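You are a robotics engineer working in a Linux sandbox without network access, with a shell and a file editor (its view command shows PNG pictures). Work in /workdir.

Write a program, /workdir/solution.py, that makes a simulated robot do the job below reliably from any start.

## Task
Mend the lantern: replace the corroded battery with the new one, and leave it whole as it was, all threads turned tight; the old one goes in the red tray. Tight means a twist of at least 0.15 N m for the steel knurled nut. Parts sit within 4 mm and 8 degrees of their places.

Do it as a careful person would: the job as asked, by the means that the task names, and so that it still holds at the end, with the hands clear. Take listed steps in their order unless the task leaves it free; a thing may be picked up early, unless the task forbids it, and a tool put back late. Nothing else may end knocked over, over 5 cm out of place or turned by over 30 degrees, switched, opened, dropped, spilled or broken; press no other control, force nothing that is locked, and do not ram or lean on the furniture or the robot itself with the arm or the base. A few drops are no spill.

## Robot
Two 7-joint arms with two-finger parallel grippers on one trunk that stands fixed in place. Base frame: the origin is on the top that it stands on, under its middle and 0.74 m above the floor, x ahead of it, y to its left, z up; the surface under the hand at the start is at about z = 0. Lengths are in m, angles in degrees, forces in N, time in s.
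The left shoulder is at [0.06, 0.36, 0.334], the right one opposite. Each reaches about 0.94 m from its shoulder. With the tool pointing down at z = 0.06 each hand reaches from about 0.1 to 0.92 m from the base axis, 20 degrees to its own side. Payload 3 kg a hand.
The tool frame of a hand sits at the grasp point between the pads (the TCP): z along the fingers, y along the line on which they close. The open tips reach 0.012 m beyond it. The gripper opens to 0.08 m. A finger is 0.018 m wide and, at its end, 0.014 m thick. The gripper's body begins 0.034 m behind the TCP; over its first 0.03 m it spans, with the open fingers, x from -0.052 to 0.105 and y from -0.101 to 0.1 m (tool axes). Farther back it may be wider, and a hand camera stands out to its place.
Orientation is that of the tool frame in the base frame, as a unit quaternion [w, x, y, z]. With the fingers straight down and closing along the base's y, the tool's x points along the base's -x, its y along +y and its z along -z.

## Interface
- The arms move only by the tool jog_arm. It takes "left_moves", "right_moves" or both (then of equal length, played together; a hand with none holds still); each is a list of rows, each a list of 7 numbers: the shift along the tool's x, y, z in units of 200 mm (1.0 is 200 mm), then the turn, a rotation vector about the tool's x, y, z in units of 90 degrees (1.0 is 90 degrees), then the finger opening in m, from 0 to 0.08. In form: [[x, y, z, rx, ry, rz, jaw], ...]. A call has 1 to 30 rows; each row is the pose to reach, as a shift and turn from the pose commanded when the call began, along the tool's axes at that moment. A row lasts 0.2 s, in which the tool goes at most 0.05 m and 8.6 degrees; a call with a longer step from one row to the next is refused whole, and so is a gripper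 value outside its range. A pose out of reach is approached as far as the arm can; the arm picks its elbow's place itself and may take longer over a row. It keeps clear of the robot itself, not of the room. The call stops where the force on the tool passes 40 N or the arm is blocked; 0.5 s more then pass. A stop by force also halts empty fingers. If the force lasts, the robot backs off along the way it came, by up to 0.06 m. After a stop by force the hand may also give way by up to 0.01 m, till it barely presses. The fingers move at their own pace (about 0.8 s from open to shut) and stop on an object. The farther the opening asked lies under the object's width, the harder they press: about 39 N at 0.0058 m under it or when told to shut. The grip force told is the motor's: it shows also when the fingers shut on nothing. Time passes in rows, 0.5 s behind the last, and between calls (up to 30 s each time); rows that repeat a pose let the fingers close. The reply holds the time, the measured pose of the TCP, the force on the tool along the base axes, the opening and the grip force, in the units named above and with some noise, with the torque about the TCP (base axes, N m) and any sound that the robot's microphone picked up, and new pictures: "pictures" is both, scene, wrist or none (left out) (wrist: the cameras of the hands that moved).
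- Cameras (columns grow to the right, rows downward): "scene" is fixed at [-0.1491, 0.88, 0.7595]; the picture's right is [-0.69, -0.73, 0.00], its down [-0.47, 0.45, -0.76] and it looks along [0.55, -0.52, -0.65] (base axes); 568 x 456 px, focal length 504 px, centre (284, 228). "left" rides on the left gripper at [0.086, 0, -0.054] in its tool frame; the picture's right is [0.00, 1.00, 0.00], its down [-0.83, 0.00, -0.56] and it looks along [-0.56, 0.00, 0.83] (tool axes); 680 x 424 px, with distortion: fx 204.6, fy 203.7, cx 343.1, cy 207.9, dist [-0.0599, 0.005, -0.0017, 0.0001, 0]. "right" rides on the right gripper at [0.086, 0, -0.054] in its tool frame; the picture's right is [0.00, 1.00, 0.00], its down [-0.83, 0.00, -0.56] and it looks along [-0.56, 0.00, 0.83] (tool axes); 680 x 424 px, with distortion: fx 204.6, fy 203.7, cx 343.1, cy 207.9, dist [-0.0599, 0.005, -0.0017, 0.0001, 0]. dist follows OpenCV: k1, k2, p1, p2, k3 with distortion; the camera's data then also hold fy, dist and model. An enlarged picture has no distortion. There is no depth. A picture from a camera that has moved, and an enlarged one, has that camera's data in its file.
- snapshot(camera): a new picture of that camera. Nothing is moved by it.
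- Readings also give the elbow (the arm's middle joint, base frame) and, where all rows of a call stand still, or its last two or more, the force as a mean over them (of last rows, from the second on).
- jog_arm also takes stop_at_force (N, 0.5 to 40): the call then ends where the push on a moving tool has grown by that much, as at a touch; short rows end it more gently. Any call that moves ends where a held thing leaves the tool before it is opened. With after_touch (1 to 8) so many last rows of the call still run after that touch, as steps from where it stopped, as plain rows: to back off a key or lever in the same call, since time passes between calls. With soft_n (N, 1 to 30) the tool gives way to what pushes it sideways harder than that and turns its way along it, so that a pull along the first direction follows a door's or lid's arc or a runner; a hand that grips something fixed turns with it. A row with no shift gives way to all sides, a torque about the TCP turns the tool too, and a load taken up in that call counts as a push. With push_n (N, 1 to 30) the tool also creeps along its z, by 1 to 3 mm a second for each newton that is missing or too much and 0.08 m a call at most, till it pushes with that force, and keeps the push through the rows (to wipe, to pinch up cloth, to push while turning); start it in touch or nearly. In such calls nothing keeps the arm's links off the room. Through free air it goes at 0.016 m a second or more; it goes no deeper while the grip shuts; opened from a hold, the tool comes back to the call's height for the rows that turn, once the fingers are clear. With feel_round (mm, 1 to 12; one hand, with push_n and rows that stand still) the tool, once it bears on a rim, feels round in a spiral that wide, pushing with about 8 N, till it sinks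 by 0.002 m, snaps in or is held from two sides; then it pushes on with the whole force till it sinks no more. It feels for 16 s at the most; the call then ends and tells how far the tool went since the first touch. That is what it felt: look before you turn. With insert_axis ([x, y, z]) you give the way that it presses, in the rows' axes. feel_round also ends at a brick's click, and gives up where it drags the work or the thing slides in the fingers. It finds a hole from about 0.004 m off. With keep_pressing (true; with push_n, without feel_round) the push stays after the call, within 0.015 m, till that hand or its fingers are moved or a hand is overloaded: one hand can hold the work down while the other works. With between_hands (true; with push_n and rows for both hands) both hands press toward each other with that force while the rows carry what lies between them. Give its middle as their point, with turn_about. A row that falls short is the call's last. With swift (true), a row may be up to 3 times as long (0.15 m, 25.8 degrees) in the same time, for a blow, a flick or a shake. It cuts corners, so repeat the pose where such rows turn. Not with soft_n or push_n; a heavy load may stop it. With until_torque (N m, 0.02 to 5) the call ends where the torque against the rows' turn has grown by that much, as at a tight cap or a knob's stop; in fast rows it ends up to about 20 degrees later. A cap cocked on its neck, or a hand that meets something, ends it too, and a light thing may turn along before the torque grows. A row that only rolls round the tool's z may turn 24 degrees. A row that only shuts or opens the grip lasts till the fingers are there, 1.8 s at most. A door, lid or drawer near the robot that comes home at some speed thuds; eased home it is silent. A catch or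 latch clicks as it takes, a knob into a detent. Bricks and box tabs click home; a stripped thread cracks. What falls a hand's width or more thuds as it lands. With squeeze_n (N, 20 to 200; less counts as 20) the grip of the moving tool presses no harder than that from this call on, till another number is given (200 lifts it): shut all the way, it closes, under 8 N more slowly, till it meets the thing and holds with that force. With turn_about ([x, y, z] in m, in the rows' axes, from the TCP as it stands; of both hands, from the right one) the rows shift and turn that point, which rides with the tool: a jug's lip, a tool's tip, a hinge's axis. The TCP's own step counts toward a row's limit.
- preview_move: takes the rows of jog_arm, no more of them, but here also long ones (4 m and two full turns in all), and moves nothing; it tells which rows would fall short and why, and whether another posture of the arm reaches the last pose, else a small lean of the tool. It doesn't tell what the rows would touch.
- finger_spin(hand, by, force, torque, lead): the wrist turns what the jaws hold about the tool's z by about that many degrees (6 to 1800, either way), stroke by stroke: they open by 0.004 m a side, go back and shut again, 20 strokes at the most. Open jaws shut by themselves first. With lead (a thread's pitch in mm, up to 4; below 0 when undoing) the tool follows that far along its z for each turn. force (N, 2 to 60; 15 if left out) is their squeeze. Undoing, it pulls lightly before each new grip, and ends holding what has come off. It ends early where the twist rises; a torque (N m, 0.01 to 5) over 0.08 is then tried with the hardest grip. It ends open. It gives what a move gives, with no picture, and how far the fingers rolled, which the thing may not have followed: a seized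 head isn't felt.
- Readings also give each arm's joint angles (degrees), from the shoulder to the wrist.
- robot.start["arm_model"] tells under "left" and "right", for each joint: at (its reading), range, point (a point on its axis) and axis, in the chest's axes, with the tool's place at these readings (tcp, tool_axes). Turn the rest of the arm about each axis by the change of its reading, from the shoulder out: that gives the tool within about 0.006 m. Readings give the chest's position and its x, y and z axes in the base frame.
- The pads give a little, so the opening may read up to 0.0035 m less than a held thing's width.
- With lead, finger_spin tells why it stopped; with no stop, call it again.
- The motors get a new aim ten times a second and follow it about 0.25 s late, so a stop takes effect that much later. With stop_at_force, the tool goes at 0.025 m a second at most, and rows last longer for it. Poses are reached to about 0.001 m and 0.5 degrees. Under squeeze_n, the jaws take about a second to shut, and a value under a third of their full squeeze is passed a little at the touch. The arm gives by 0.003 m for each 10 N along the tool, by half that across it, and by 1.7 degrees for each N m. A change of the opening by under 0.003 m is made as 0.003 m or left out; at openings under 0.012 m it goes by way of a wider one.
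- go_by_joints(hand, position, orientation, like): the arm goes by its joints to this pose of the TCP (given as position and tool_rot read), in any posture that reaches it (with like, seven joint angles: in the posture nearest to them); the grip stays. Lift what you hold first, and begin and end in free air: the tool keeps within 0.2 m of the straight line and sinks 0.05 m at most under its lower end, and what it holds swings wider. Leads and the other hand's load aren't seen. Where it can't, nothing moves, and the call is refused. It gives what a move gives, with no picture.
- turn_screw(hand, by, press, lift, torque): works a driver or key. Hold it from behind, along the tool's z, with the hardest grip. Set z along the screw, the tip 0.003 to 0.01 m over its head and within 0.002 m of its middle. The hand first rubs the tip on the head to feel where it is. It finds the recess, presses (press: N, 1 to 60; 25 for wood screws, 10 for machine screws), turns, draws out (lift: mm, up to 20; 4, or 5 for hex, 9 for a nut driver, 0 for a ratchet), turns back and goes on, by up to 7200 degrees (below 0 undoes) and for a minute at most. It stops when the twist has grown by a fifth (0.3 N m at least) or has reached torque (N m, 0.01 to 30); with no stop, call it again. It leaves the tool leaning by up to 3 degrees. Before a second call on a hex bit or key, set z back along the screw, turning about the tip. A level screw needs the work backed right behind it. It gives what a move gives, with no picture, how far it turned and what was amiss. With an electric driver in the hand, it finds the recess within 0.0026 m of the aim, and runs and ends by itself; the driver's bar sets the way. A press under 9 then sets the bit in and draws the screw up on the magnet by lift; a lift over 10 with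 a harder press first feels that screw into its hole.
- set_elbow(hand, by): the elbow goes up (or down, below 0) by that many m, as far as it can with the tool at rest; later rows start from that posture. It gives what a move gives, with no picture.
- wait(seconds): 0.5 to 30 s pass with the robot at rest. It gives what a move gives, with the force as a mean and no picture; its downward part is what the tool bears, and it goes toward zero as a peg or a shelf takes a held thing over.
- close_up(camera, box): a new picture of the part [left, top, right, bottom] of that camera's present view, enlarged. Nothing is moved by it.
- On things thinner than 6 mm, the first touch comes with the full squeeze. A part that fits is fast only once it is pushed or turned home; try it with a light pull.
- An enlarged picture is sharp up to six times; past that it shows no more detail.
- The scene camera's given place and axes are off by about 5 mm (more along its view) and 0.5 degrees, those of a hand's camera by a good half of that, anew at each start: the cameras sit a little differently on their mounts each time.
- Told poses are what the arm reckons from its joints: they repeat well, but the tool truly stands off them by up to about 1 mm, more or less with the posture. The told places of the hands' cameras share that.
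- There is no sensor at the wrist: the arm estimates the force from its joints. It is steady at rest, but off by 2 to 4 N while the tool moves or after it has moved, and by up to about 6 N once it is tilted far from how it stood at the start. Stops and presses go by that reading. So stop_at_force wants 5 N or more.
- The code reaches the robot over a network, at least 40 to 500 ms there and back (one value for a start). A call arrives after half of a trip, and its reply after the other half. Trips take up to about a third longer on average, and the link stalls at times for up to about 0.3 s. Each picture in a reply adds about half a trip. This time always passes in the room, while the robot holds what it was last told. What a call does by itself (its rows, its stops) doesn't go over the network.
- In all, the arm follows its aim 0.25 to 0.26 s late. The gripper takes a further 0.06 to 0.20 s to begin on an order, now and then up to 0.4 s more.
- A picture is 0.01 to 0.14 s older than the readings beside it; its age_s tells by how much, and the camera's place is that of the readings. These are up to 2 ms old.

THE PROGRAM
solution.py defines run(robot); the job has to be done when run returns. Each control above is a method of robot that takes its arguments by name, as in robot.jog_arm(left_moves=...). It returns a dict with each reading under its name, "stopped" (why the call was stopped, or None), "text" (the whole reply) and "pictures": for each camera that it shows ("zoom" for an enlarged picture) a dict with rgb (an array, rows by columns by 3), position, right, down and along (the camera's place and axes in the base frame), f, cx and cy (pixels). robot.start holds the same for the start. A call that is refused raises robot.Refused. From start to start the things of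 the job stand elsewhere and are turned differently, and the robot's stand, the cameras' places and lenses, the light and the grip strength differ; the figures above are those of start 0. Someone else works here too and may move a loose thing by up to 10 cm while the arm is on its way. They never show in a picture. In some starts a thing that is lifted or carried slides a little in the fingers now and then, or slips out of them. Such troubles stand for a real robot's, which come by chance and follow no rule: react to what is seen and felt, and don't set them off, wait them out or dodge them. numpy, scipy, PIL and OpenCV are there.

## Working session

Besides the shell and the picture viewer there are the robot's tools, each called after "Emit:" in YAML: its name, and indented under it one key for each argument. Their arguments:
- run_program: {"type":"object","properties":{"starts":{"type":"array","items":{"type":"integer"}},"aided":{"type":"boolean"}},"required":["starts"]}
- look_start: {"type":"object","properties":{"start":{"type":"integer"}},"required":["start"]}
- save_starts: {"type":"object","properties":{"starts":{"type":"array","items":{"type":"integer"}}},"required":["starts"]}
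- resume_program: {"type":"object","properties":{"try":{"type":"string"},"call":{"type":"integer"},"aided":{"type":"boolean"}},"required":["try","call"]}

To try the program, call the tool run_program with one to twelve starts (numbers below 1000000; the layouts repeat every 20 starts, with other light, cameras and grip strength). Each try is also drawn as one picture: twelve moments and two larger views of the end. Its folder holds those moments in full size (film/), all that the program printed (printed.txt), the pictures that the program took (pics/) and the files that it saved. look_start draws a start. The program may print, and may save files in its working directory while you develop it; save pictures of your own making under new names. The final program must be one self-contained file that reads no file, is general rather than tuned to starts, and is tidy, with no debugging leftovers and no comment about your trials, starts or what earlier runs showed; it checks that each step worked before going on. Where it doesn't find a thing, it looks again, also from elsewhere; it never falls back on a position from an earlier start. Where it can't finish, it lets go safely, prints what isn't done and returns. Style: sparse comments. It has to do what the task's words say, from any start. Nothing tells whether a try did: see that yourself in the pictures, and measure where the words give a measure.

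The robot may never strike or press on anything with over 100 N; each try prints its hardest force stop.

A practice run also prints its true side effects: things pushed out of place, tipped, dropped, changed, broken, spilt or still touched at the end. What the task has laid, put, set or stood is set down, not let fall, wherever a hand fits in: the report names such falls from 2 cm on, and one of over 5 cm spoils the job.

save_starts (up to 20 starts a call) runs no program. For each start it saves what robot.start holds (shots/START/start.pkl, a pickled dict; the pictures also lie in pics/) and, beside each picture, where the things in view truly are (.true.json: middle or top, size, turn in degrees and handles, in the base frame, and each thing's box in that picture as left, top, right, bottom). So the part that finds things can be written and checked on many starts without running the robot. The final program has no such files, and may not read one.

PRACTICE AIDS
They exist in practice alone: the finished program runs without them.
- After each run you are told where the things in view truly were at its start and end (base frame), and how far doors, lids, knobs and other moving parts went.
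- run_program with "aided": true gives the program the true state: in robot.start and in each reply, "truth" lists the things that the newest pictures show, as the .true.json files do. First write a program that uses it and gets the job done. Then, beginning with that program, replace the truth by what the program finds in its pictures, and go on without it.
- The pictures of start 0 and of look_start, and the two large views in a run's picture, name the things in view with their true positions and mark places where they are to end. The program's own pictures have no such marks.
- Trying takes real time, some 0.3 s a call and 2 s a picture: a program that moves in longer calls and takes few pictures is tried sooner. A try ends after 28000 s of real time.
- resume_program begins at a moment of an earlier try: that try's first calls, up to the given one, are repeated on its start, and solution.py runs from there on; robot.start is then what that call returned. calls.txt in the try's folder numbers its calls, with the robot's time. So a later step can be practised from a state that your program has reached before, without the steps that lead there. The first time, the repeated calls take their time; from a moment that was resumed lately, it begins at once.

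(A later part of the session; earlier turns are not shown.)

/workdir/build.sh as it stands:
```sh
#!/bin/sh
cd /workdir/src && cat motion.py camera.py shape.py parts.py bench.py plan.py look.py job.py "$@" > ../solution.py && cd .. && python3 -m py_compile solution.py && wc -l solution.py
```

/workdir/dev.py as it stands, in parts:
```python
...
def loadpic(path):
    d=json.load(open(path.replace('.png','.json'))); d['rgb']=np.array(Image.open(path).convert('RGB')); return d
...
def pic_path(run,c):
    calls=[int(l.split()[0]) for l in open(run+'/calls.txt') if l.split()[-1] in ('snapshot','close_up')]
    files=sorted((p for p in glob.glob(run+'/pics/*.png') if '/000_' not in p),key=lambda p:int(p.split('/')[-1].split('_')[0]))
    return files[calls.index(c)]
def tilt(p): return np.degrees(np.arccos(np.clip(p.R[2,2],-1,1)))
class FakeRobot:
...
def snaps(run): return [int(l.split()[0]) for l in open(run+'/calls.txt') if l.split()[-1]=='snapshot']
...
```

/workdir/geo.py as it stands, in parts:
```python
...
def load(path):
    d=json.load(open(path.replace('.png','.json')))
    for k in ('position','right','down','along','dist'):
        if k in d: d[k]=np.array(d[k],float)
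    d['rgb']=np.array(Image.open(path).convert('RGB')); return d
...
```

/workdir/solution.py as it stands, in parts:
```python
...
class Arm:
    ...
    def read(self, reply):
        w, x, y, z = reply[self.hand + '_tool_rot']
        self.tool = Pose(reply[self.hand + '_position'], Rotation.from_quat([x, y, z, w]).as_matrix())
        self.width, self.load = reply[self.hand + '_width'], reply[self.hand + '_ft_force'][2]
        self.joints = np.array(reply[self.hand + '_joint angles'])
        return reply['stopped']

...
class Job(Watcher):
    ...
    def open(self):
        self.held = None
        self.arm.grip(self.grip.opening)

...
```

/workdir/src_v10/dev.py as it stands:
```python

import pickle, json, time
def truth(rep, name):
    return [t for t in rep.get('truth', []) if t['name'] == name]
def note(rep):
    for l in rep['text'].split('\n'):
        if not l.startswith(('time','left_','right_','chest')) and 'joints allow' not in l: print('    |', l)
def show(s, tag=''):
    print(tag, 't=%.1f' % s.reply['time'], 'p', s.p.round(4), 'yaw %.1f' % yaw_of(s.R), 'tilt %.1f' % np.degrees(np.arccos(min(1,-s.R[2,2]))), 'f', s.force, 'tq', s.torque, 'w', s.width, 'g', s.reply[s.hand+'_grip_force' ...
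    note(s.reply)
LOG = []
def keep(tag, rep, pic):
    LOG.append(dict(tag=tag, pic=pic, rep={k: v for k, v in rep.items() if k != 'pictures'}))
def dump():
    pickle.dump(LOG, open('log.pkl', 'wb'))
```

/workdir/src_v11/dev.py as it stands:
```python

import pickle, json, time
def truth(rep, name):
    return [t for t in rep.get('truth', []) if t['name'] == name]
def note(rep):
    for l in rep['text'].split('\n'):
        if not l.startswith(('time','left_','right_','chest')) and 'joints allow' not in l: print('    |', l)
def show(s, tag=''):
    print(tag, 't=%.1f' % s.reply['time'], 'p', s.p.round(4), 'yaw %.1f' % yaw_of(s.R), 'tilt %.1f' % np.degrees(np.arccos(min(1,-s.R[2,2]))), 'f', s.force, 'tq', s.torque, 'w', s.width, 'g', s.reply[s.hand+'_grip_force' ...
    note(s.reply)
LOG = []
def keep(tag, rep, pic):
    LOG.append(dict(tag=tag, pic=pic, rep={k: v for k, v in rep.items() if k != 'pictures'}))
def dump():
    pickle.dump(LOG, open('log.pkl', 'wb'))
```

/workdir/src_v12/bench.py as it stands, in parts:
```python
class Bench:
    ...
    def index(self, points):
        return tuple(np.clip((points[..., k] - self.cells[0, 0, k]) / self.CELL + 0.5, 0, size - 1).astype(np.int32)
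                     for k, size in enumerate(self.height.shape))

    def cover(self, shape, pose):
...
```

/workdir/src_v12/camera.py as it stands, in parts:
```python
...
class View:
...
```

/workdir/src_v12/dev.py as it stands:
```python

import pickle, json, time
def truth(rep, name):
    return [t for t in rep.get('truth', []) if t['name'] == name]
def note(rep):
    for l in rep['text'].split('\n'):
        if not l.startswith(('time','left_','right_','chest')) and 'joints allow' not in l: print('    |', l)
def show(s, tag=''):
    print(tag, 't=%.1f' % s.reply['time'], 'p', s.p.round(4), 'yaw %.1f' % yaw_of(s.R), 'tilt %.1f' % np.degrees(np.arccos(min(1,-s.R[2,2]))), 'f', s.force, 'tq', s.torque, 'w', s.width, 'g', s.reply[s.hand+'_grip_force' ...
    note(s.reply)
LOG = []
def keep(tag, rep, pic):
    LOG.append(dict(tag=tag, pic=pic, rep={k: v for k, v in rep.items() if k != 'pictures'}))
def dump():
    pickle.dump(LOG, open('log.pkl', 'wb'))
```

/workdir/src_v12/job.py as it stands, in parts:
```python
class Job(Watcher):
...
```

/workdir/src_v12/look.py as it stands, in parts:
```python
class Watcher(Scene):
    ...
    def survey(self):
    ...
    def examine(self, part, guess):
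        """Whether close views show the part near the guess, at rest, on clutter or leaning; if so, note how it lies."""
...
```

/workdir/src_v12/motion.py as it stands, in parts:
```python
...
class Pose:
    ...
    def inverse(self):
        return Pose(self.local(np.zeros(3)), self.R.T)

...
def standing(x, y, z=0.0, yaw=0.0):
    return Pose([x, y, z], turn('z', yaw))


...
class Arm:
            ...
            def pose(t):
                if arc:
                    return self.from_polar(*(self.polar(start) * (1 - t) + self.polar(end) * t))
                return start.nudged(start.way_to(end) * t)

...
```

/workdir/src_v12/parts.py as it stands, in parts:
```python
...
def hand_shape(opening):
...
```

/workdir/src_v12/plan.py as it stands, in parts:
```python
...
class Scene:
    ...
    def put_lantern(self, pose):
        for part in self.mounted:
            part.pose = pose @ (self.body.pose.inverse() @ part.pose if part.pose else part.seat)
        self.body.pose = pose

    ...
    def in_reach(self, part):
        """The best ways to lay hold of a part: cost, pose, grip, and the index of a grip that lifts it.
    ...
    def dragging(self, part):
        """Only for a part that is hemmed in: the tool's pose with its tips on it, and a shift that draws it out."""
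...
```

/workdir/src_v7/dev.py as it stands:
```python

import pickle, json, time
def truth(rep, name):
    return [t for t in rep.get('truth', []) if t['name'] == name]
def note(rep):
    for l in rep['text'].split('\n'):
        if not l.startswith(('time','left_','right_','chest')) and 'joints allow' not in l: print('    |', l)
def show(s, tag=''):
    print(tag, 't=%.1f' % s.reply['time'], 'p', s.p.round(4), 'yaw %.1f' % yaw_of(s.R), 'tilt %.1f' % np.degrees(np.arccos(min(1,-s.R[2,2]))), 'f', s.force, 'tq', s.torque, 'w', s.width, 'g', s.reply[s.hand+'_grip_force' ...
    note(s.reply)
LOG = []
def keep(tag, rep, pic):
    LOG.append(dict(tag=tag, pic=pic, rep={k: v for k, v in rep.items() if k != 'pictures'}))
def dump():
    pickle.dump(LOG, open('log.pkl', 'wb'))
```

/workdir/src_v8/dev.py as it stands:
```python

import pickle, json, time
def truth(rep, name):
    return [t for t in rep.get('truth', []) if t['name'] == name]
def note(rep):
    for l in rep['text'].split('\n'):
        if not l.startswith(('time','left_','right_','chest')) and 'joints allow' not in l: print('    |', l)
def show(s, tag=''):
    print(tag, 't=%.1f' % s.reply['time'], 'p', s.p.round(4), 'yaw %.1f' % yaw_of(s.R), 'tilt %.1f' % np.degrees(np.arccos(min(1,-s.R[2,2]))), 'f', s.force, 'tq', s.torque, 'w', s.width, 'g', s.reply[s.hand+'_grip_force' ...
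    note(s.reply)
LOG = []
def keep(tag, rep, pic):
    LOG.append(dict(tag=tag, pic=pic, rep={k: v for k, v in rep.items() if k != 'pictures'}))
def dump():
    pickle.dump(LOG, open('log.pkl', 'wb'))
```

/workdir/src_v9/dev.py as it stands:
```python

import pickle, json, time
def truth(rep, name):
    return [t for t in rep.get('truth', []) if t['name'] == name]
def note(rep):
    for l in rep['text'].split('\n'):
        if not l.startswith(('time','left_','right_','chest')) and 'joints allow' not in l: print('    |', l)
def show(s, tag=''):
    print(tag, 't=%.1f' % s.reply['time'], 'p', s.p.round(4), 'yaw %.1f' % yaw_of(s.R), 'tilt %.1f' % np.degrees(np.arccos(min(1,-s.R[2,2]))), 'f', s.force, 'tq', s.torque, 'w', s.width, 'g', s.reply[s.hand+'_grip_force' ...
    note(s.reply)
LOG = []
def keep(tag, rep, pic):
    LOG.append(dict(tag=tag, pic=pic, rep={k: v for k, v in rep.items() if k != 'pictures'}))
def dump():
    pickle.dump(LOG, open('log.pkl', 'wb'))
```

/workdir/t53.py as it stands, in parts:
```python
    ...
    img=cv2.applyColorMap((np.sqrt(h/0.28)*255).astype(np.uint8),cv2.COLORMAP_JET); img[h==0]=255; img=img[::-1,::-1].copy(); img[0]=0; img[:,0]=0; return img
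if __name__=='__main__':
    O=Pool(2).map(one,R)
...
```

View /workdir/v/a.png

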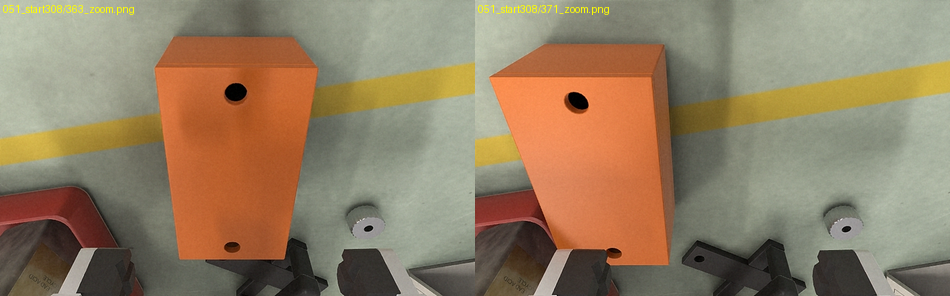

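```bash
cd /workdir && ./build.sh && python3 - <<'E'
import ast,re,collections
s=open('solution.py').read(); t=ast.parse(s)
used=collections.Counter()
for n in ast.walk(t):
    if isinstance(n,ast.Name) and isinstance(n.ctx,ast.Load): used[n.id]+=1
    if isinstance(n,ast.Attribute) and isinstance(n.ctx,ast.Load): used[n.attr]+=1
defs=set()
for n in ast.walk(t):
    if isinstance(n,(ast.FunctionDef,ast.ClassDef)): defs.add(n.name)
    if isinstance(n,ast.Name) and isinstance(n.ctx,ast.Store): defs.add(n.id)
    if isinstance(n,ast.Attribute) and isinstance(n.ctx,ast.Store): defs.add(n.attr)
    if isinstance(n,ast.alias): defs.add(n.asname or n.name)
print('unused',[d for d in defs if not used[d] and not d.startswith('_')])
for f in ast.walk(t):
    if isinstance(f,ast.FunctionDef):
        loads={n.id for n in ast.walk(f) if isinstance(n,ast.Name) and isinstance(n.ctx,ast.Load)}
        u=[a.arg for a in f.args.args if a.arg not in loads and a.arg!='self']+[n.id for n in ast.walk(f) if isinstance(n,ast.Name) and isinstance(n.ctx,ast.Store) and n.id not in loads and n.id!='_']
        if u: print(f.name,u)
print('longest',max(map(len,s.split('\n'))))
E
grep -nE "#|print\(|[^.]open\(|pickle|truth|sleep" solution.py
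```

```text
1730 solution.py
unused ['run']
longest 147
795:        self.height[:2] = self.LEVEL  # the bench ends behind the shoulder
1062:        for drag in () if aside else (-15, -30, -45):  # tightening the nuts turns the lantern that way
1352:    def open(self):
1423:        ease = 0.85 if nut.slack < -240 else 1.0  # weak fingers slip on the knurl under the full push
1729:        print(f'Stopped: {trouble}. Not done:', '; '.join(step[0] for step in steps))
```

Emit:
run_program:
  starts: [312,313,314,315,316,317,318,319,321,323]

```text
start 312: the program ran to its end; ended at 1059 s after 498 calls; force stops 0; side effects: none; picture: runs/052_start312/film.png
truly, at the start (base frame, m): orange lantern middle [0.298, 0.413, 0.074], turned -79.0 degrees; new battery middle [0.331, 0.223, 0.053], turned -84.0 degrees; lantern hood middle [0.321, 0.417, 0.101], turned -79.0 degrees; lantern handle middle [0.321, 0.417, 0.147], turned -79.0 degrees; steel knurled nut middle [0.313, 0.459, 0.138], turned -79.0 degrees; steel knurled nut middle [0.329, 0.375, 0.138], turned -79.0 degrees; scrap tray top [0.295, 0.578, 0.004], turned -67.0 degrees; leaflet middle [0.549, 0.468, 0.133], turned -91.0 degrees; red tray middle [0.295, 0.578, 0.015], turned -67.0 degrees; leaflet middle [0.582, -0.12, 0.133], turned -90.0 degrees; long valve cover middle [0.398, 0.03, 0.007], turned -90.0 degrees; blue gauge carton middle [0.368, 0.82, 0.01], turned -86.0 degrees; flat brown box right front ear middle [0.288, 0.821, 0.002], turned to -0.0 degrees (shut 90.0, open 0.0); rubber valve cap middle [0.283, 0.048, 0.006], turned -90.0 degrees; rubber valve cap middle [0.283, 0.094, 0.006], turned -90.0 degrees; refilled battery middle [0.298, -0.12, 0.058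], turned -90.0 degrees
truly, at the end (base frame, m): orange lantern middle [0.299, 0.414, 0.074], turned -80.0 degrees; new battery middle [0.322, 0.418, 0.058], turned -80.0 degrees; lantern hood middle [0.321, 0.418, 0.101], turned -80.0 degrees; lantern handle middle [0.321, 0.418, 0.147], turned -80.0 degrees; steel knurled nut middle [0.313, 0.46, 0.138], turned 169.0 degrees; steel knurled nut middle [0.329, 0.376, 0.138], turned 159.0 degrees; corroded battery middle [0.294, 0.577, 0.057], turned -75.0 degrees; scrap tray top [0.295, 0.578, 0.004], turned -67.0 degrees; leaflet middle [0.549, 0.468, 0.133], turned -91.0 degrees; red bolt carton middle [0.408, 0.284, 0.01], turned -98.0 degrees; red tray middle [0.295, 0.578, 0.015], turned -67.0 degrees; plate pack middle [0.371, -0.416, 0.06], turned -90.0 degrees; plate pack middle [0.371, -0.478, 0.06], turned -90.0 degrees; plate pack middle [0.265, -0.416, 0.06], turned -90.0 degrees; plate pack middle [0.265, -0.478, 0.06], turned -90.0 degrees; drying board middle [0.318, -0.478, 0.01], turned -90.0 degrees
truly, parts that move: flat brown box right front ear turns from 90 (shut) to 0 (open) degrees: -0 at the start, -0 to -0 on the way, -0 at the end; flat brown box inner wall turns from 90 (shut) to 0 (open) degrees: 0 at the start, 0 to 0 on the way, 0 at the end; flat brown box wall top turns from 90 (shut) to 0 (open) degrees: -0 at the start, -0 to -0 on the way, -0 at the end; flat brown box front wall turns from 90 (shut) to 0 (open) degrees: -0 at the start, -0 to -0 on the way, -0 at the end; flat brown box right side turns from 90 (shut) to 0 (open) degrees: -0 at the start, -0 to -0 on the way, -0 at the end; flat brown box left front ear turns from 90 (shut) to 0 (open) degrees: -0 at the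 start, -0 to -0 on the way, -0 at the end

start 313: the program ran to its end; ended at 1124 s after 471 calls; force stops 0; side effects: none; picture: runs/052_start313/film.png
truly, at the start (base frame, m): orange lantern middle [0.286, 0.422, 0.074], turned -92.0 degrees; new battery middle [0.234, 0.224, 0.053], turned -85.0 degrees; lantern hood middle [0.309, 0.422, 0.101], turned -92.0 degrees; lantern handle middle [0.309, 0.422, 0.147], turned -92.0 degrees; steel knurled nut middle [0.31, 0.465, 0.138], turned -92.0 degrees; steel knurled nut middle [0.307, 0.379, 0.138], turned -92.0 degrees; scrap tray top [0.151, 0.612, 0.004], turned -69.0 degrees; leaflet middle [0.583, 0.347, 0.133], turned -90.0 degrees; leaflet middle [0.582, -0.12, 0.133], turned -90.0 degrees; long valve cover middle [0.398, 0.03, 0.007], turned -90.0 degrees; red bolt carton middle [0.408, 0.284, 0.01], turned -98.0 degrees; refilled battery middle [0.298, -0.12, 0.058], turned -90.0 degrees; rubber valve cap middle [0.283, 0.002, 0.006], turned -90.0 degrees; rubber valve cap middle [0.283, 0.048, 0.006], turned -90.0 degrees; rubber valve cap middle [0.283, 0.094, 0.006], turned -90.0 degrees; red tray middle [0.151, 0.612, 0.015], turned -69.0 degrees
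truly, at the end (base frame, m): orange lantern middle [0.285, 0.425, 0.074], turned -93.0 degrees; new battery middle [0.309, 0.424, 0.058], turned -94.0 degrees; contact bridge middle [0.308, 0.423, 0.111], turned -93.0 degrees; lantern hood middle [0.308, 0.424, 0.101], turned -93.0 degrees; lantern handle middle [0.308, 0.423, 0.147], turned -92.0 degrees; steel knurled nut middle [0.31, 0.467, 0.138], turned 109.0 degrees; steel knurled nut middle [0.306, 0.381, 0.138], turned 53.0 degrees; corroded battery middle [0.156, 0.631, 0.057], turned -76.0 degrees; leaflet middle [0.583, 0.347, 0.133], turned -90.0 degrees; red bolt carton middle [0.408, 0.284, 0.01], turned -98.0 degrees; plate pack middle [0.371, -0.416, 0.06], turned -90.0 degrees; plate pack middle [0.371, -0.478, 0.06], turned -90.0 degrees; plate pack middle [0.265, -0.416, 0.06], turned -90.0 degrees; plate pack middle [0.265, -0.478, 0.06], turned -90.0 degrees; red tray middle [0.151, 0.612, 0.015], turned -69.0 degrees; drying board middle [0.318, -0.478, 0.01], turned -90.0 degrees
truly, parts that move: flat brown box inner wall turns from 90 (shut) to 0 (open) degrees: 0 at the start, 0 to 0 on the way, 0 at the end; flat brown box right front ear turns from 90 (shut) to 0 (open) degrees: -0 at the start, -0 to -0 on the way, -0 at the end; flat brown box wall top turns from 90 (shut) to 0 (open) degrees: -0 at the start, -0 to -0 on the way, -0 at the end; flat brown box front wall turns from 90 (shut) to 0 (open) degrees: -0 at the start, -0 to -0 on the way, -0 at the end; flat brown box right side turns from 90 (shut) to 0 (open) degrees: -0 at the start, -0 to -0 on the way, -0 at the end

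start 314: the program ran to its end; ended at 1032 s after 488 calls; force stops 0; side effects: none; picture: runs/052_start314/film.png
truly, at the start (base frame, m): orange lantern middle [0.272, 0.408, 0.074], turned -89.0 degrees; new battery middle [0.196, 0.293, 0.053], turned -72.0 degrees; lantern hood middle [0.295, 0.409, 0.101], turned -89.0 degrees; lantern handle middle [0.295, 0.409, 0.147], turned -89.0 degrees; steel knurled nut middle [0.295, 0.452, 0.138], turned -89.0 degrees; steel knurled nut middle [0.296, 0.366, 0.138], turned -89.0 degrees; scrap tray top [0.187, 0.575, 0.004], turned -71.0 degrees; leaflet middle [0.601, 0.381, 0.133], turned -96.0 degrees; red tray middle [0.187, 0.575, 0.015], turned -71.0 degrees; leaflet middle [0.582, -0.12, 0.133], turned -90.0 degrees; red bolt carton middle [0.408, 0.284, 0.01], turned -98.0 degrees; long valve cover middle [0.398, 0.03, 0.007], turned -90.0 degrees; blue gauge carton middle [0.368, 0.82, 0.01], turned -86.0 degrees; flat brown box right front ear middle [0.288, 0.821, 0.002], turned to -0.0 degrees (shut 90.0, open 0.0); flat brown box inner wall middle [0.183, 0.77, 0.002], turned to 0.0 degrees (shut 90.0, open 0.0); rubber valve cap middle [0.283, 0.094, 0.006], turned -90.0 degrees
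truly, at the end (base frame, m): orange lantern middle [0.274, 0.41, 0.074], turned -89.0 degrees; new battery middle [0.297, 0.411, 0.058], turned -90.0 degrees; contact bridge middle [0.297, 0.411, 0.111], turned -90.0 degrees; lantern hood middle [0.297, 0.41, 0.101], turned -89.0 degrees; lantern handle middle [0.296, 0.411, 0.147], turned -89.0 degrees; steel knurled nut middle [0.296, 0.454, 0.138], turned 92.0 degrees; steel knurled nut middle [0.298, 0.368, 0.138], turned 97.0 degrees; corroded battery middle [0.201, 0.585, 0.057], turned -99.0 degrees; scrap tray top [0.187, 0.575, 0.004], turned -71.0 degrees; red bolt carton middle [0.408, 0.284, 0.01], turned -98.0 degrees; leaflet middle [0.601, 0.381, 0.133], turned -96.0 degrees; plate pack middle [0.371, -0.416, 0.06], turned -90.0 degrees; plate pack middle [0.371, -0.478, 0.06], turned -90.0 degrees; plate pack middle [0.265, -0.416, 0.06], turned -90.0 degrees; red tray middle [0.187, 0.575, 0.015], turned -71.0 degrees; plate pack middle [0.265, -0.478, 0.06], turned -90.0 degrees
truly, parts that move: flat brown box right front ear turns from 90 (shut) to 0 (open) degrees: -0 at the start, -0 to -0 on the way, -0 at the end; flat brown box inner wall turns from 90 (shut) to 0 (open) degrees: 0 at the start, 0 to 0 on the way, 0 at the end; flat brown box wall top turns from 90 (shut) to 0 (open) degrees: -0 at the start, -0 to -0 on the way, -0 at the end; flat brown box front wall turns from 90 (shut) to 0 (open) degrees: -0 at the start, -0 to -0 on the way, -0 at the end; flat brown box right side turns from 90 (shut) to 0 (open) degrees: -0 at the start, -0 to -0 on the way, -0 at the end

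start 315: the program ran to its end; ended at 1034 s after 512 calls; force stops 0; side effects: none; picture: runs/052_start315/film.png
truly, at the start (base frame, m): orange lantern middle [0.23, 0.386, 0.074], turned -63.0 degrees; new battery middle [0.21, 0.269, 0.053], turned -87.0 degrees; lantern hood middle [0.251, 0.396, 0.101], turned -63.0 degrees; lantern handle middle [0.251, 0.396, 0.147], turned -63.0 degrees; steel knurled nut middle [0.231, 0.435, 0.138], turned -63.0 degrees; steel knurled nut middle [0.27, 0.358, 0.138], turned -63.0 degrees; scrap tray top [0.302, 0.586, 0.004], turned -119.0 degrees; leaflet middle [0.593, 0.419, 0.133], turned -88.0 degrees; leaflet middle [0.582, -0.12, 0.133], turned -90.0 degrees; long valve cover middle [0.398, 0.03, 0.007], turned -90.0 degrees; red tray middle [0.302, 0.586, 0.015], turned -119.0 degrees; red bolt carton middle [0.408, 0.284, 0.01], turned -98.0 degrees
truly, at the end (base frame, m): orange lantern middle [0.229, 0.386, 0.074], turned -63.0 degrees; new battery middle [0.25, 0.397, 0.058], turned -64.0 degrees; contact bridge middle [0.25, 0.397, 0.111], turned -63.0 degrees; lantern hood middle [0.249, 0.397, 0.101], turned -63.0 degrees; lantern handle middle [0.25, 0.396, 0.147], turned -63.0 degrees; steel knurled nut middle [0.231, 0.435, 0.138], turned 121.0 degrees; steel knurled nut middle [0.269, 0.358, 0.138], turned 77.0 degrees; corroded battery middle [0.303, 0.584, 0.057], turned -60.0 degrees; red tray middle [0.302, 0.586, 0.015], turned -119.0 degrees; red bolt carton middle [0.408, 0.284, 0.01], turned -98.0 degrees; plate pack middle [0.371, -0.416, 0.06], turned -90.0 degrees; plate pack middle [0.371, -0.478, 0.06], turned -90.0 degrees; plate pack middle [0.265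, -0.416, 0.06], turned -90.0 degrees; plate pack middle [0.265, -0.478, 0.06], turned -90.0 degrees; leaflet middle [0.593, 0.419, 0.133], turned -88.0 degrees; drying board middle [0.318, -0.478, 0.01], turned -90.0 degrees
truly, parts that move: flat brown box inner wall turns from 90 (shut) to 0 (open) degrees: 0 at the start, 0 to 0 on the way, 0 at the end; flat brown box right front ear turns from 90 (shut) to 0 (open) degrees: -0 at the start, -0 to -0 on the way, -0 at the end; flat brown box wall top turns from 90 (shut) to 0 (open) degrees: -0 at the start, -0 to -0 on the way, -0 at the end; flat brown box front wall turns from 90 (shut) to 0 (open) degrees: -0 at the start, -0 to -0 on the way, -0 at the end; flat brown box right side turns from 90 (shut) to 0 (open) degrees: -0 at the start, -0 to -0 on the way, -0 at the end; flat brown box left front ear turns from 90 (shut) to 0 (open) degrees: -0 at the start, -0 to -0 on the way, -0 at the end; flat brown box left side turns from 90 (shut) to 0 (open) degrees: -0 at the start, -0 to -0 on the way, -0 at the end

start 316: the program ran to its end; ended at 1209 s after 538 calls; force stops 0; side effects: none; picture: runs/052_start316/film.png
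truly, at the start (base frame, m): orange lantern middle [0.276, 0.367, 0.074], turned -109.0 degrees; new battery middle [0.265, 0.213, 0.053], turned -88.0 degrees; lantern hood middle [0.297, 0.359, 0.101], turned -109.0 degrees; lantern handle middle [0.297, 0.359, 0.147], turned -109.0 degrees; steel knurled nut middle [0.312, 0.4, 0.138], turned -109.0 degrees; steel knurled nut middle [0.283, 0.319, 0.138], turned -109.0 degrees; scrap tray top [0.303, 0.58, 0.004], turned -56.0 degrees; leaflet middle [0.582, -0.12, 0.133], turned -90.0 degrees; long valve cover middle [0.398, 0.03, 0.007], turned -90.0 degrees; leaflet middle [0.607, 0.396, 0.133], turned -86.0 degrees; red bolt carton middle [0.408, 0.284, 0.01], turned -98.0 degrees; red tray middle [0.303, 0.58, 0.015], turned -56.0 degrees; rubber valve cap middle [0.283, 0.094, 0.006], turned -90.0 degrees; rubber valve cap middle [0.283, 0.048, 0.006], turned -90.0 degrees; rubber valve cap middle [0.283, 0.002, 0.006], turned -90.0 degrees
truly, at the end (base frame, m): orange lantern middle [0.277, 0.367, 0.074], turned -109.0 degrees; new battery middle [0.298, 0.36, 0.058], turned -110.0 degrees; lantern hood middle [0.298, 0.36, 0.101], turned -109.0 degrees; lantern handle middle [0.298, 0.36, 0.147], turned -109.0 degrees; steel knurled nut middle [0.313, 0.4, 0.138], turned -128.0 degrees; steel knurled nut middle [0.284, 0.319, 0.138], turned 103.0 degrees; corroded battery middle [0.303, 0.58, 0.057], turned -75.0 degrees; scrap tray top [0.303, 0.58, 0.004], turned -56.0 degrees; red bolt carton middle [0.408, 0.284, 0.01], turned -98.0 degrees; plate pack middle [0.371, -0.416, 0.06], turned -90.0 degrees; leaflet middle [0.607, 0.396, 0.133], turned -86.0 degrees; plate pack middle [0.371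, -0.478, 0.06], turned -90.0 degrees; plate pack middle [0.265, -0.416, 0.06], turned -90.0 degrees; plate pack middle [0.265, -0.478, 0.06], turned -90.0 degrees; red tray middle [0.303, 0.58, 0.015], turned -56.0 degrees; rubber valve cap middle [0.283, 0.094, 0.006], turned -90.0 degrees
truly, parts that move: flat brown box inner wall turns from 90 (shut) to 0 (open) degrees: 0 at the start, 0 to 0 on the way, 0 at the end; flat brown box right front ear turns from 90 (shut) to 0 (open) degrees: -0 at the start, -0 to -0 on the way, -0 at the end; flat brown box wall top turns from 90 (shut) to 0 (open) degrees: -0 at the start, -0 to -0 on the way, -0 at the end; flat brown box front wall turns from 90 (shut) to 0 (open) degrees: -0 at the start, -0 to -0 on the way, -0 at the end; flat brown box right side turns from 90 (shut) to 0 (open) degrees: -0 at the start, -0 to -0 on the way, -0 at the end; flat brown box left front ear turns from 90 (shut) to 0 (open) degrees: -0 at the start, -0 to -0 on the way, -0 at the end; flat brown box left side turns from 90 (shut) to 0 (open) degrees: -0 at the start, -0 to -0 on the way, -0 at the end

start 317: the program ran to its end; ended at 1178 s after 513 calls; force stops 0; side effects: none; picture: runs/052_start317/film.png
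truly, at the start (base frame, m): orange lantern middle [0.241, 0.414, 0.074], turned -98.0 degrees; new battery middle [0.216, 0.307, 0.053], turned -78.0 degrees; lantern hood middle [0.264, 0.411, 0.101], turned -98.0 degrees; lantern handle middle [0.264, 0.411, 0.147], turned -98.0 degrees; steel knurled nut middle [0.27, 0.454, 0.138], turned -98.0 degrees; steel knurled nut middle [0.258, 0.369, 0.138], turned -98.0 degrees; scrap tray top [0.247, 0.627, 0.004], turned -61.0 degrees; leaflet middle [0.582, -0.12, 0.133], turned -90.0 degrees; long valve cover middle [0.398, 0.03, 0.007], turned -90.0 degrees; leaflet middle [0.567, 0.328, 0.133], turned -96.0 degrees; red tray middle [0.247, 0.627, 0.015], turned -61.0 degrees; red bolt carton middle [0.408, 0.284, 0.01], turned -98.0 degrees; rubber valve cap middle [0.283, 0.048, 0.006], turned -90.0 degrees; rubber valve cap middle [0.283, 0.094, 0.006], turned -90.0 degrees; refilled battery middle [0.298, -0.12, 0.058], turned -90.0 degrees; rubber valve cap middle [0.283, 0.002, 0.006], turned -90.0 degrees
truly, at the end (base frame, m): orange lantern middle [0.341, 0.443, 0.074], turned -75.0 degrees; new battery middle [0.363, 0.45, 0.058], turned -75.0 degrees; lantern hood middle [0.363, 0.45, 0.102], turned -74.0 degrees; lantern handle middle [0.417, 0.18, 0.022], turned 107.0 degrees; steel knurled nut middle [0.46, 0.609, 0.007], turned 168.0 degrees; steel knurled nut middle [0.389, 0.649, 0.007], turned 121.0 degrees; corroded battery middle [0.247, 0.626, 0.057], turned -75.0 degrees; scrap tray top [0.247, 0.627, 0.004], turned -61.0 degrees; plate pack middle [0.371, -0.416, 0.06], turned -90.0 degrees; plate pack middle [0.371, -0.478, 0.06], turned -90.0 degrees; plate pack middle [0.265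, -0.416, 0.06], turned -90.0 degrees; plate pack middle [0.265, -0.478, 0.06], turned -90.0 degrees; rubber valve cap middle [0.283, 0.094, 0.006], turned -90.0 degrees; long valve cover middle [0.398, 0.03, 0.007], turned -90.0 degrees; rubber valve cap middle [0.283, 0.048, 0.006], turned -90.0 degrees; drying board middle [0.318, -0.478, 0.01], turned -90.0 degrees
truly, parts that move: flat brown box right front ear turns from 90 (shut) to 0 (open) degrees: -0 at the start, -0 to -0 on the way, -0 at the end; flat brown box inner wall turns from 90 (shut) to 0 (open) degrees: 0 at the start, 0 to 0 on the way, 0 at the end; flat brown box wall top turns from 90 (shut) to 0 (open) degrees: -0 at the start, -0 to -0 on the way, -0 at the end; flat brown box front wall turns from 90 (shut) to 0 (open) degrees: -0 at the start, -0 to -0 on the way, -0 at the end; flat brown box right side turns from 90 (shut) to 0 (open) degrees: -0 at the start, -0 to -0 on the way, -0 at the end; flat brown box left front ear turns from 90 (shut) to 0 (open) degrees: -0 at the start, -0 to -0 on the way, -0 at the end; flat brown box left side turns from 90 (shut) to 0 (open) degrees: -0 at the start, -0 to -0 on the way, -0 at the end
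Stopped: the handle is out of reach. Not done: fit the handle; fit and tighten the nuts; stand the lantern back; lift the hand clear

start 318: the program ran to its end; ended at 1218 s after 575 calls; force stops 0; side effects: none; picture: runs/052_start318/film.png
truly, at the start (base frame, m): orange lantern middle [0.246, 0.354, 0.074], turned -71.0 degrees; new battery middle [0.276, 0.231, 0.053], turned -122.0 degrees; lantern hood middle [0.268, 0.362, 0.101], turned -71.0 degrees; lantern handle middle [0.268, 0.362, 0.147], turned -71.0 degrees; steel knurled nut middle [0.254, 0.402, 0.138], turned -71.0 degrees; steel knurled nut middle [0.282, 0.321, 0.138], turned -71.0 degrees; scrap tray top [0.302, 0.508, 0.004], turned -89.0 degrees; leaflet middle [0.582, -0.12, 0.133], turned -90.0 degrees; long valve cover middle [0.398, 0.03, 0.007], turned -90.0 degrees; leaflet middle [0.604, 0.448, 0.133], turned -92.0 degrees; red tray middle [0.302, 0.508, 0.015], turned -89.0 degrees; refilled battery middle [0.298, -0.12, 0.058], turned -90.0 degrees
truly, at the end (base frame, m): orange lantern middle [0.246, 0.355, 0.074], turned -71.0 degrees; new battery middle [0.268, 0.362, 0.058], turned -71.0 degrees; contact bridge middle [0.268, 0.362, 0.111], turned -71.0 degrees; lantern hood middle [0.268, 0.362, 0.101], turned -71.0 degrees; lantern handle middle [0.268, 0.362, 0.147], turned -71.0 degrees; steel knurled nut middle [0.254, 0.403, 0.138], turned 146.0 degrees; steel knurled nut middle [0.282, 0.322, 0.138], turned 98.0 degrees; corroded battery middle [0.313, 0.522, 0.057], turned -97.0 degrees; scrap tray top [0.291, 0.516, 0.004], turned -96.0 degrees; red bolt carton middle [0.408, 0.284, 0.01], turned -98.0 degrees; red tray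 middle [0.291, 0.516, 0.015], turned -96.0 degrees; plate pack middle [0.371, -0.416, 0.06], turned -90.0 degrees; plate pack middle [0.371, -0.478, 0.06], turned -90.0 degrees; plate pack middle [0.265, -0.416, 0.06], turned -90.0 degrees; plate pack middle [0.265, -0.478, 0.06], turned -90.0 degrees; leaflet middle [0.604, 0.448, 0.133], turned -92.0 degrees
truly, parts that move: flat brown box inner wall turns from 90 (shut) to 0 (open) degrees: 0 at the start, 0 to 0 on the way, 0 at the end; flat brown box right front ear turns from 90 (shut) to 0 (open) degrees: -0 at the start, -0 to -0 on the way, -0 at the end; flat brown box wall top turns from 90 (shut) to 0 (open) degrees: -0 at the start, -0 to -0 on the way, -0 at the end; flat brown box front wall turns from 90 (shut) to 0 (open) degrees: -0 at the start, -0 to -0 on the way, -0 at the end; flat brown box left front ear turns from 90 (shut) to 0 (open) degrees: -0 at the start, -0 to -0 on the way, -0 at the end; flat brown box right side turns from 90 (shut) to 0 (open) degrees: -0 at the start, -0 to -0 on the way, -0 at the end

start 319: the program ran to its end; ended at 1152 s after 492 calls; force stops 0; side effects: none; picture: runs/052_start319/film.png
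truly, at the start (base frame, m): orange lantern middle [0.235, 0.379, 0.074], turned -84.0 degrees; new battery middle [0.209, 0.224, 0.053], turned -120.0 degrees; lantern hood middle [0.258, 0.381, 0.101], turned -84.0 degrees; lantern handle middle [0.258, 0.381, 0.147], turned -84.0 degrees; steel knurled nut middle [0.253, 0.424, 0.138], turned -84.0 degrees; steel knurled nut middle [0.263, 0.339, 0.138], turned -84.0 degrees; scrap tray top [0.272, 0.555, 0.004], turned -92.0 degrees; leaflet middle [0.57, 0.365, 0.133], turned -85.0 degrees; leaflet middle [0.582, -0.12, 0.133], turned -90.0 degrees; red bolt carton middle [0.408, 0.284, 0.01], turned -98.0 degrees; long valve cover middle [0.398, 0.03, 0.007], turned -90.0 degrees; red tray middle [0.272, 0.555, 0.015], turned -92.0 degrees; refilled battery middle [0.298, -0.12, 0.058], turned -90.0 degrees; rubber valve cap middle [0.283, 0.048, 0.006], turned -90.0 degrees; rubber valve cap middle [0.283, 0.094, 0.006], turned -90.0 degrees; rubber valve cap middle [0.283, 0.002, 0.006], turned -90.0 degrees
truly, at the end (base frame, m): orange lantern middle [0.235, 0.379, 0.074], turned -83.0 degrees; new battery middle [0.258, 0.381, 0.058], turned -84.0 degrees; lantern hood middle [0.258, 0.382, 0.101], turned -84.0 degrees; lantern handle middle [0.257, 0.381, 0.147], turned -84.0 degrees; steel knurled nut middle [0.252, 0.424, 0.138], turned 94.0 degrees; steel knurled nut middle [0.262, 0.338, 0.138], turned 87.0 degrees; corroded battery middle [0.292, 0.576, 0.057], turned -75.0 degrees; scrap tray top [0.272, 0.555, 0.004], turned -92.0 degrees; red bolt carton middle [0.408, 0.284, 0.01], turned -98.0 degrees; red tray middle [0.272, 0.555, 0.015], turned -92.0 degrees; leaflet middle [0.57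, 0.365, 0.133], turned -85.0 degrees; plate pack middle [0.371, -0.416, 0.06], turned -90.0 degrees; plate pack middle [0.371, -0.478, 0.06], turned -90.0 degrees; plate pack middle [0.265, -0.416, 0.06], turned -90.0 degrees; plate pack middle [0.265, -0.478, 0.06], turned -90.0 degrees; drying board middle [0.318, -0.478, 0.01], turned -90.0 degrees
truly, parts that move: flat brown box right front ear turns from 90 (shut) to 0 (open) degrees: -0 at the start, -0 to -0 on the way, -0 at the end; flat brown box inner wall turns from 90 (shut) to 0 (open) degrees: 0 at the start, 0 to 0 on the way, 0 at the end; flat brown box wall top turns from 90 (shut) to 0 (open) degrees: -0 at the start, -0 to -0 on the way, -0 at the end; flat brown box front wall turns from 90 (shut) to 0 (open) degrees: -0 at the start, -0 to -0 on the way, -0 at the end; flat brown box right side turns from 90 (shut) to 0 (open) degrees: -0 at the start, -0 to -0 on the way, -0 at the end

start 321: the program ran to its end; ended at 1075 s after 498 calls; force stops 0; side effects: none; picture: runs/052_start321/film.png
truly, at the start (base frame, m): orange lantern middle [0.231, 0.401, 0.074], turned -83.0 degrees; new battery middle [0.337, 0.326, 0.053], turned -90.0 degrees; lantern hood middle [0.254, 0.403, 0.101], turned -83.0 degrees; lantern handle middle [0.254, 0.403, 0.147], turned -83.0 degrees; steel knurled nut middle [0.248, 0.446, 0.138], turned -83.0 degrees; steel knurled nut middle [0.259, 0.361, 0.138], turned -83.0 degrees; scrap tray top [0.235, 0.641, 0.004], turned -67.0 degrees; leaflet middle [0.607, 0.409, 0.133], turned -94.0 degrees; leaflet middle [0.582, -0.12, 0.133], turned -90.0 degrees; long valve cover middle [0.398, 0.03, 0.007], turned -90.0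 degrees; red bolt carton middle [0.408, 0.284, 0.01], turned -98.0 degrees; refilled battery middle [0.298, -0.12, 0.058], turned -90.0 degrees; rubber valve cap middle [0.283, 0.048, 0.006], turned -90.0 degrees; rubber valve cap middle [0.283, 0.002, 0.006], turned -90.0 degrees; rubber valve cap middle [0.283, 0.094, 0.006], turned -90.0 degrees; red tray middle [0.235, 0.641, 0.015], turned -67.0 degrees
truly, at the end (base frame, m): orange lantern middle [0.231, 0.402, 0.074], turned -83.0 degrees; new battery middle [0.254, 0.405, 0.058], turned -83.0 degrees; lantern hood middle [0.253, 0.405, 0.101], turned -83.0 degrees; lantern handle middle [0.253, 0.405, 0.147], turned -83.0 degrees; steel knurled nut middle [0.248, 0.448, 0.138], turned 101.0 degrees; steel knurled nut middle [0.259, 0.363, 0.138], turned -93.0 degrees; corroded battery middle [0.237, 0.64, 0.057], turned -44.0 degrees; red bolt carton middle [0.408, 0.284, 0.01], turned -98.0 degrees; plate pack middle [0.371, -0.416, 0.06], turned -90.0 degrees; plate pack middle [0.371, -0.478, 0.06], turned -90.0 degrees; plate pack middle [0.265, -0.416, 0.06], turned -90.0 degrees; plate pack middle [0.265, -0.478, 0.06], turned -90.0 degrees; red tray middle [0.235, 0.641, 0.015], turned -67.0 degrees; leaflet middle [0.607, 0.409, 0.133], turned -94.0 degrees; drying board middle [0.318, -0.478, 0.01], turned -90.0 degrees
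truly, parts that move: flat brown box inner wall turns from 90 (shut) to 0 (open) degrees: 0 at the start, 0 to 0 on the way, 0 at the end; flat brown box right front ear turns from 90 (shut) to 0 (open) degrees: -0 at the start, -0 to -0 on the way, -0 at the end; flat brown box wall top turns from 90 (shut) to 0 (open) degrees: -0 at the start, -0 to -0 on the way, -0 at the end; flat brown box front wall turns from 90 (shut) to 0 (open) degrees: -0 at the start, -0 to -0 on the way, -0 at the end; flat brown box right side turns from 90 (shut) to 0 (open) degrees: -0 at the start, -0 to -0 on the way, -0 at the end

start 323: the program ran to its end; ended at 1027 s after 480 calls; force stops 0; side effects: none; picture: runs/052_start323/film.png
truly, at the start (base frame, m): orange lantern middle [0.268, 0.379, 0.074], turned -82.0 degrees; new battery middle [0.321, 0.265, 0.053], turned -101.0 degrees; lantern hood middle [0.29, 0.383, 0.101], turned -82.0 degrees; lantern handle middle [0.29, 0.383, 0.147], turned -82.0 degrees; steel knurled nut middle [0.284, 0.425, 0.138], turned -82.0 degrees; steel knurled nut middle [0.296, 0.34, 0.138], turned -82.0 degrees; scrap tray top [0.208, 0.582, 0.004], turned -97.0 degrees; leaflet middle [0.55, 0.368, 0.133], turned -92.0 degrees; red tray middle [0.208, 0.582, 0.015], turned -97.0 degrees; leaflet middle [0.582, -0.12, 0.133], turned -90.0 degrees; long valve cover middle [0.398, 0.03, 0.007], turned -90.0 degrees; red bolt carton middle [0.408, 0.284, 0.01], turned -98.0 degrees; blue gauge carton middle [0.368, 0.82, 0.01], turned -86.0 degrees; rubber valve cap middle [0.283, 0.094, 0.006], turned -90.0 degrees; rubber valve cap middle [0.283, 0.048, 0.006], turned -90.0 degrees; rubber valve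 cap middle [0.283, 0.002, 0.006], turned -90.0 degrees
truly, at the end (base frame, m): orange lantern middle [0.268, 0.38, 0.074], turned -82.0 degrees; new battery middle [0.291, 0.383, 0.058], turned -82.0 degrees; contact bridge middle [0.291, 0.384, 0.111], turned -82.0 degrees; lantern hood middle [0.29, 0.384, 0.101], turned -82.0 degrees; lantern handle middle [0.29, 0.383, 0.147], turned -82.0 degrees; steel knurled nut middle [0.285, 0.426, 0.138], turned 123.0 degrees; steel knurled nut middle [0.297, 0.34, 0.138], turned 66.0 degrees; corroded battery middle [0.221, 0.6, 0.057], turned -76.0 degrees; scrap tray top [0.208, 0.582, 0.004], turned -97.0 degrees; leaflet middle [0.55, 0.368, 0.133], turned -92.0 degrees; red bolt carton middle [0.408, 0.284, 0.01], turned -98.0 degrees; plate pack middle [0.371, -0.416, 0.06], turned -90.0 degrees; plate pack middle [0.371, -0.478, 0.06], turned -90.0 degrees; plate pack middle [0.265, -0.416, 0.06], turned -90.0 degrees; plate pack middle [0.265, -0.478, 0.06], turned -90.0 degrees; red tray middle [0.208, 0.582, 0.015], turned -97.0 degrees
truly, parts that move: flat brown box inner wall turns from 90 (shut) to 0 (open) degrees: 0 at the start, 0 to 0 on the way, 0 at the end; flat brown box right front ear turns from 90 (shut) to 0 (open) degrees: -0 at the start, -0 to -0 on the way, -0 at the end; flat brown box wall top turns from 90 (shut) to 0 (open) degrees: -0 at the start, -0 to -0 on the way, -0 at the end; flat brown box front wall turns from 90 (shut) to 0 (open) degrees: -0 at the start, -0 to -0 on the way, -0 at the end; flat brown box right side turns from 90 (shut) to 0 (open) degrees: -0 at the start, -0 to -0 on the way, -0 at the end; flat brown box right back ear turns from 90 (shut) to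 0 (open) degrees: 0 at the start, 0 to 0 on the way, 0 at the end
```

```bash
cd /workdir && cp solution.py solution_v12.py && python3 - <<'E'
import glob,json,numpy as np
run='runs/052_start317'
calls=[int(l.split()[0]) for l in open(run+'/calls.txt') if l.split()[-1] in ('snapshot','close_up')]
files=sorted((p for p in glob.glob(run+'/pics/*.json') if '/000_' not in p),key=lambda p:int(p.split('/')[-1].split('_')[0]))
print(' '.join(f"{c}:{(np.array(json.load(open(f))['position'])*100).round().astype(int).tolist()}".replace(' ','') for c,f in zip(calls,files) if 135<c<335))
E
```

```text
137:[41,48,21] 140:[41,48,21] 143:[41,49,21] 146:[41,49,21] 151:[35,49,21] 158:[46,70,13] 161:[28,43,28] 165:[28,43,22] 172:[53,30,38] 174:[32,44,38] 176:[29,17,38] 179:[57,13,38] 181:[38,33,38] 183:[30,7,38] 186:[34,53,23] 190:[34,53,17] 197:[33,74,15] 200:[34,53,23] 204:[34,53,17] 211:[5,75,13] 214:[34,53,22] 218:[34,53,16] 222:[23,71,20] 226:[23,71,23] 229:[36,34,12] 239:[36,69,15] 241:[52,67,38] 243:[25,62,38] 245:[43,41,38] 248:[32,54,21] 252:[32,54,15] 256:[35,49,32] 264:[34,53,22] 267:[5,75,13] 271:[5,76,7] 275:[35,49,23] 279:[34,53,22] 285:[34,53,23] 288:[33,74,15] 292:[33,74,9] 296:[35,49,26] 303:[34,53,23] 308:[57,13,38] 310:[38,33,38] 312:[30,7,38] 315:[57,13,38] 317:[38,33,38] 319:[30,7,38] 325:[57,13,38] 327:[38,33,38] 329:[30,7,38] 332:[57,13,38] 334:[38,33,38]
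```

```bash
cd /workdir && python3 pv.py v/a.png 3 0.6 052_start317 179 181 303; cat > t55.py <<'E'
from dev import *
def replay(run,ex):
    run='runs/'+run; job=Job(FakeRobot(int(run.split('start')[1]))); it=iter(snaps(run)[:5]+ex)
    def look_from(tool,*things):
        v=View(loadpic(pic_path(run,next(it))),job.lens); v.hidden_by=[(hand_shape(0.08),v.told@job.eye.inverse())]; return v
    job.look_from=look_from; job.survey(); return job
if __name__=='__main__':
    job=replay('052_start317',[179,181,183]); job.put_lantern(standing(0.363,0.45,0,-75)); h=job.handle
    job.mounted=[job.new,job.bridge,job.hood]; job.new.pose=job.old.pose; job.old.pose=standing(0.247,0.626,0.004,-75)
    job.nuts[0].pose=standing(0.46,0.609); job.nuts[1].pose=standing(0.389,0.649)
    print(job.examine(h,standing(0.417,0.18,0,107)),h.pose.p,h.pose.yaw,tilt(h.pose))
    pickle.dump(job.bench.height,open('runs/052_start317/height.pkl','wb'))
    pickle.dump(('052_start317',4,[(p.pose.p,p.pose.R) for p in job.parts],tuple(job.parts.index(p) for p in job.mounted)),open('S317.pkl','wb'))
    b=job.bench; np.set_printoptions(linewidth=200); i,j=b.index(h.middle)
    H=(b.height*100+0.7).astype(int); c=b.cover(h.shape,h.pose)>0
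    for a in range(i+16,i-10,-2): print(' '.join(('#%d'%H[a,k] if c[a,k] else '%2d'%H[a,k] if H[a,k] else ' .') for k in range(j+28,j-28,-2)))
    print(job.in_reach(h),job.dragging(h))
E
python3 t55.py
```

```text
True [0.4212 0.1659 0.0379] 106.9520184566023 139.99999999999994
 8  9  9  9  9  9 10 10 10 11 11 11 11 11 10 10 10 10  9  9  9  .  .  8  8  8  7  7
 6  6  6  6  7  7  7  7  8  8  8  8  9  9  9  8  8  8  8  7  .  .  .  .  6  6  6  5
 3  4  4  4  4  4  5  5  5  5  6  6  6  6  7  7  7  6  6  6  4  .  .  .  .  .  .  .
 .  .  .  .  .  2  2  2  2  3  3  3  4  4  4  5  4  5  4  4  .  .  .  .  .  .  .  .
 .  .  .  .  .  .  .  .  .  .  .  . #0 #0 #0  2  2  2  2  2  .  .  .  .  .  .  .  .
 .  .  .  .  .  .  .  .  .  .  . #0 #0 #0 #0 #0  .  . #0 #0  .  .  .  .  .  .  .  .
 .  .  .  .  .  .  .  .  .  .  .  . #0 #0 #0 #0 #0 #0 #0 #0  .  .  .  .  .  .  .  .
 .  3  4  4  4  3  3  .  .  .  .  . #0 #0 #0 #0 #0 #0 #0 #0  .  .  .  .  .  .  .  .
 .  3  4  5  5  4  4  2  .  .  . #0 #0 #0 #0 #0 #0 #0 #0  .  .  .  3  4  4  4  4  4
 .  3  5  6  5  4  4  2  .  .  .  . #0 #0 #0 #0 #0  .  .  .  .  .  4  7  7  7  7  7
 .  3  4  4  4  4  3  .  .  .  .  . #0 #0 #0 #0 #0  .  .  .  .  .  4  5  5  5  5  5
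 .  .  .  .  3  3  3  .  .  .  .  .  . #0 #0 #0 #0 #0  .  .  .  .  4  4  4  4  4  4
 .  .  .  .  .  .  .  .  .  .  .  .  .  . #0 #0  .  .  .  .  .  .  2  2  2  2  2  2
[] None
```

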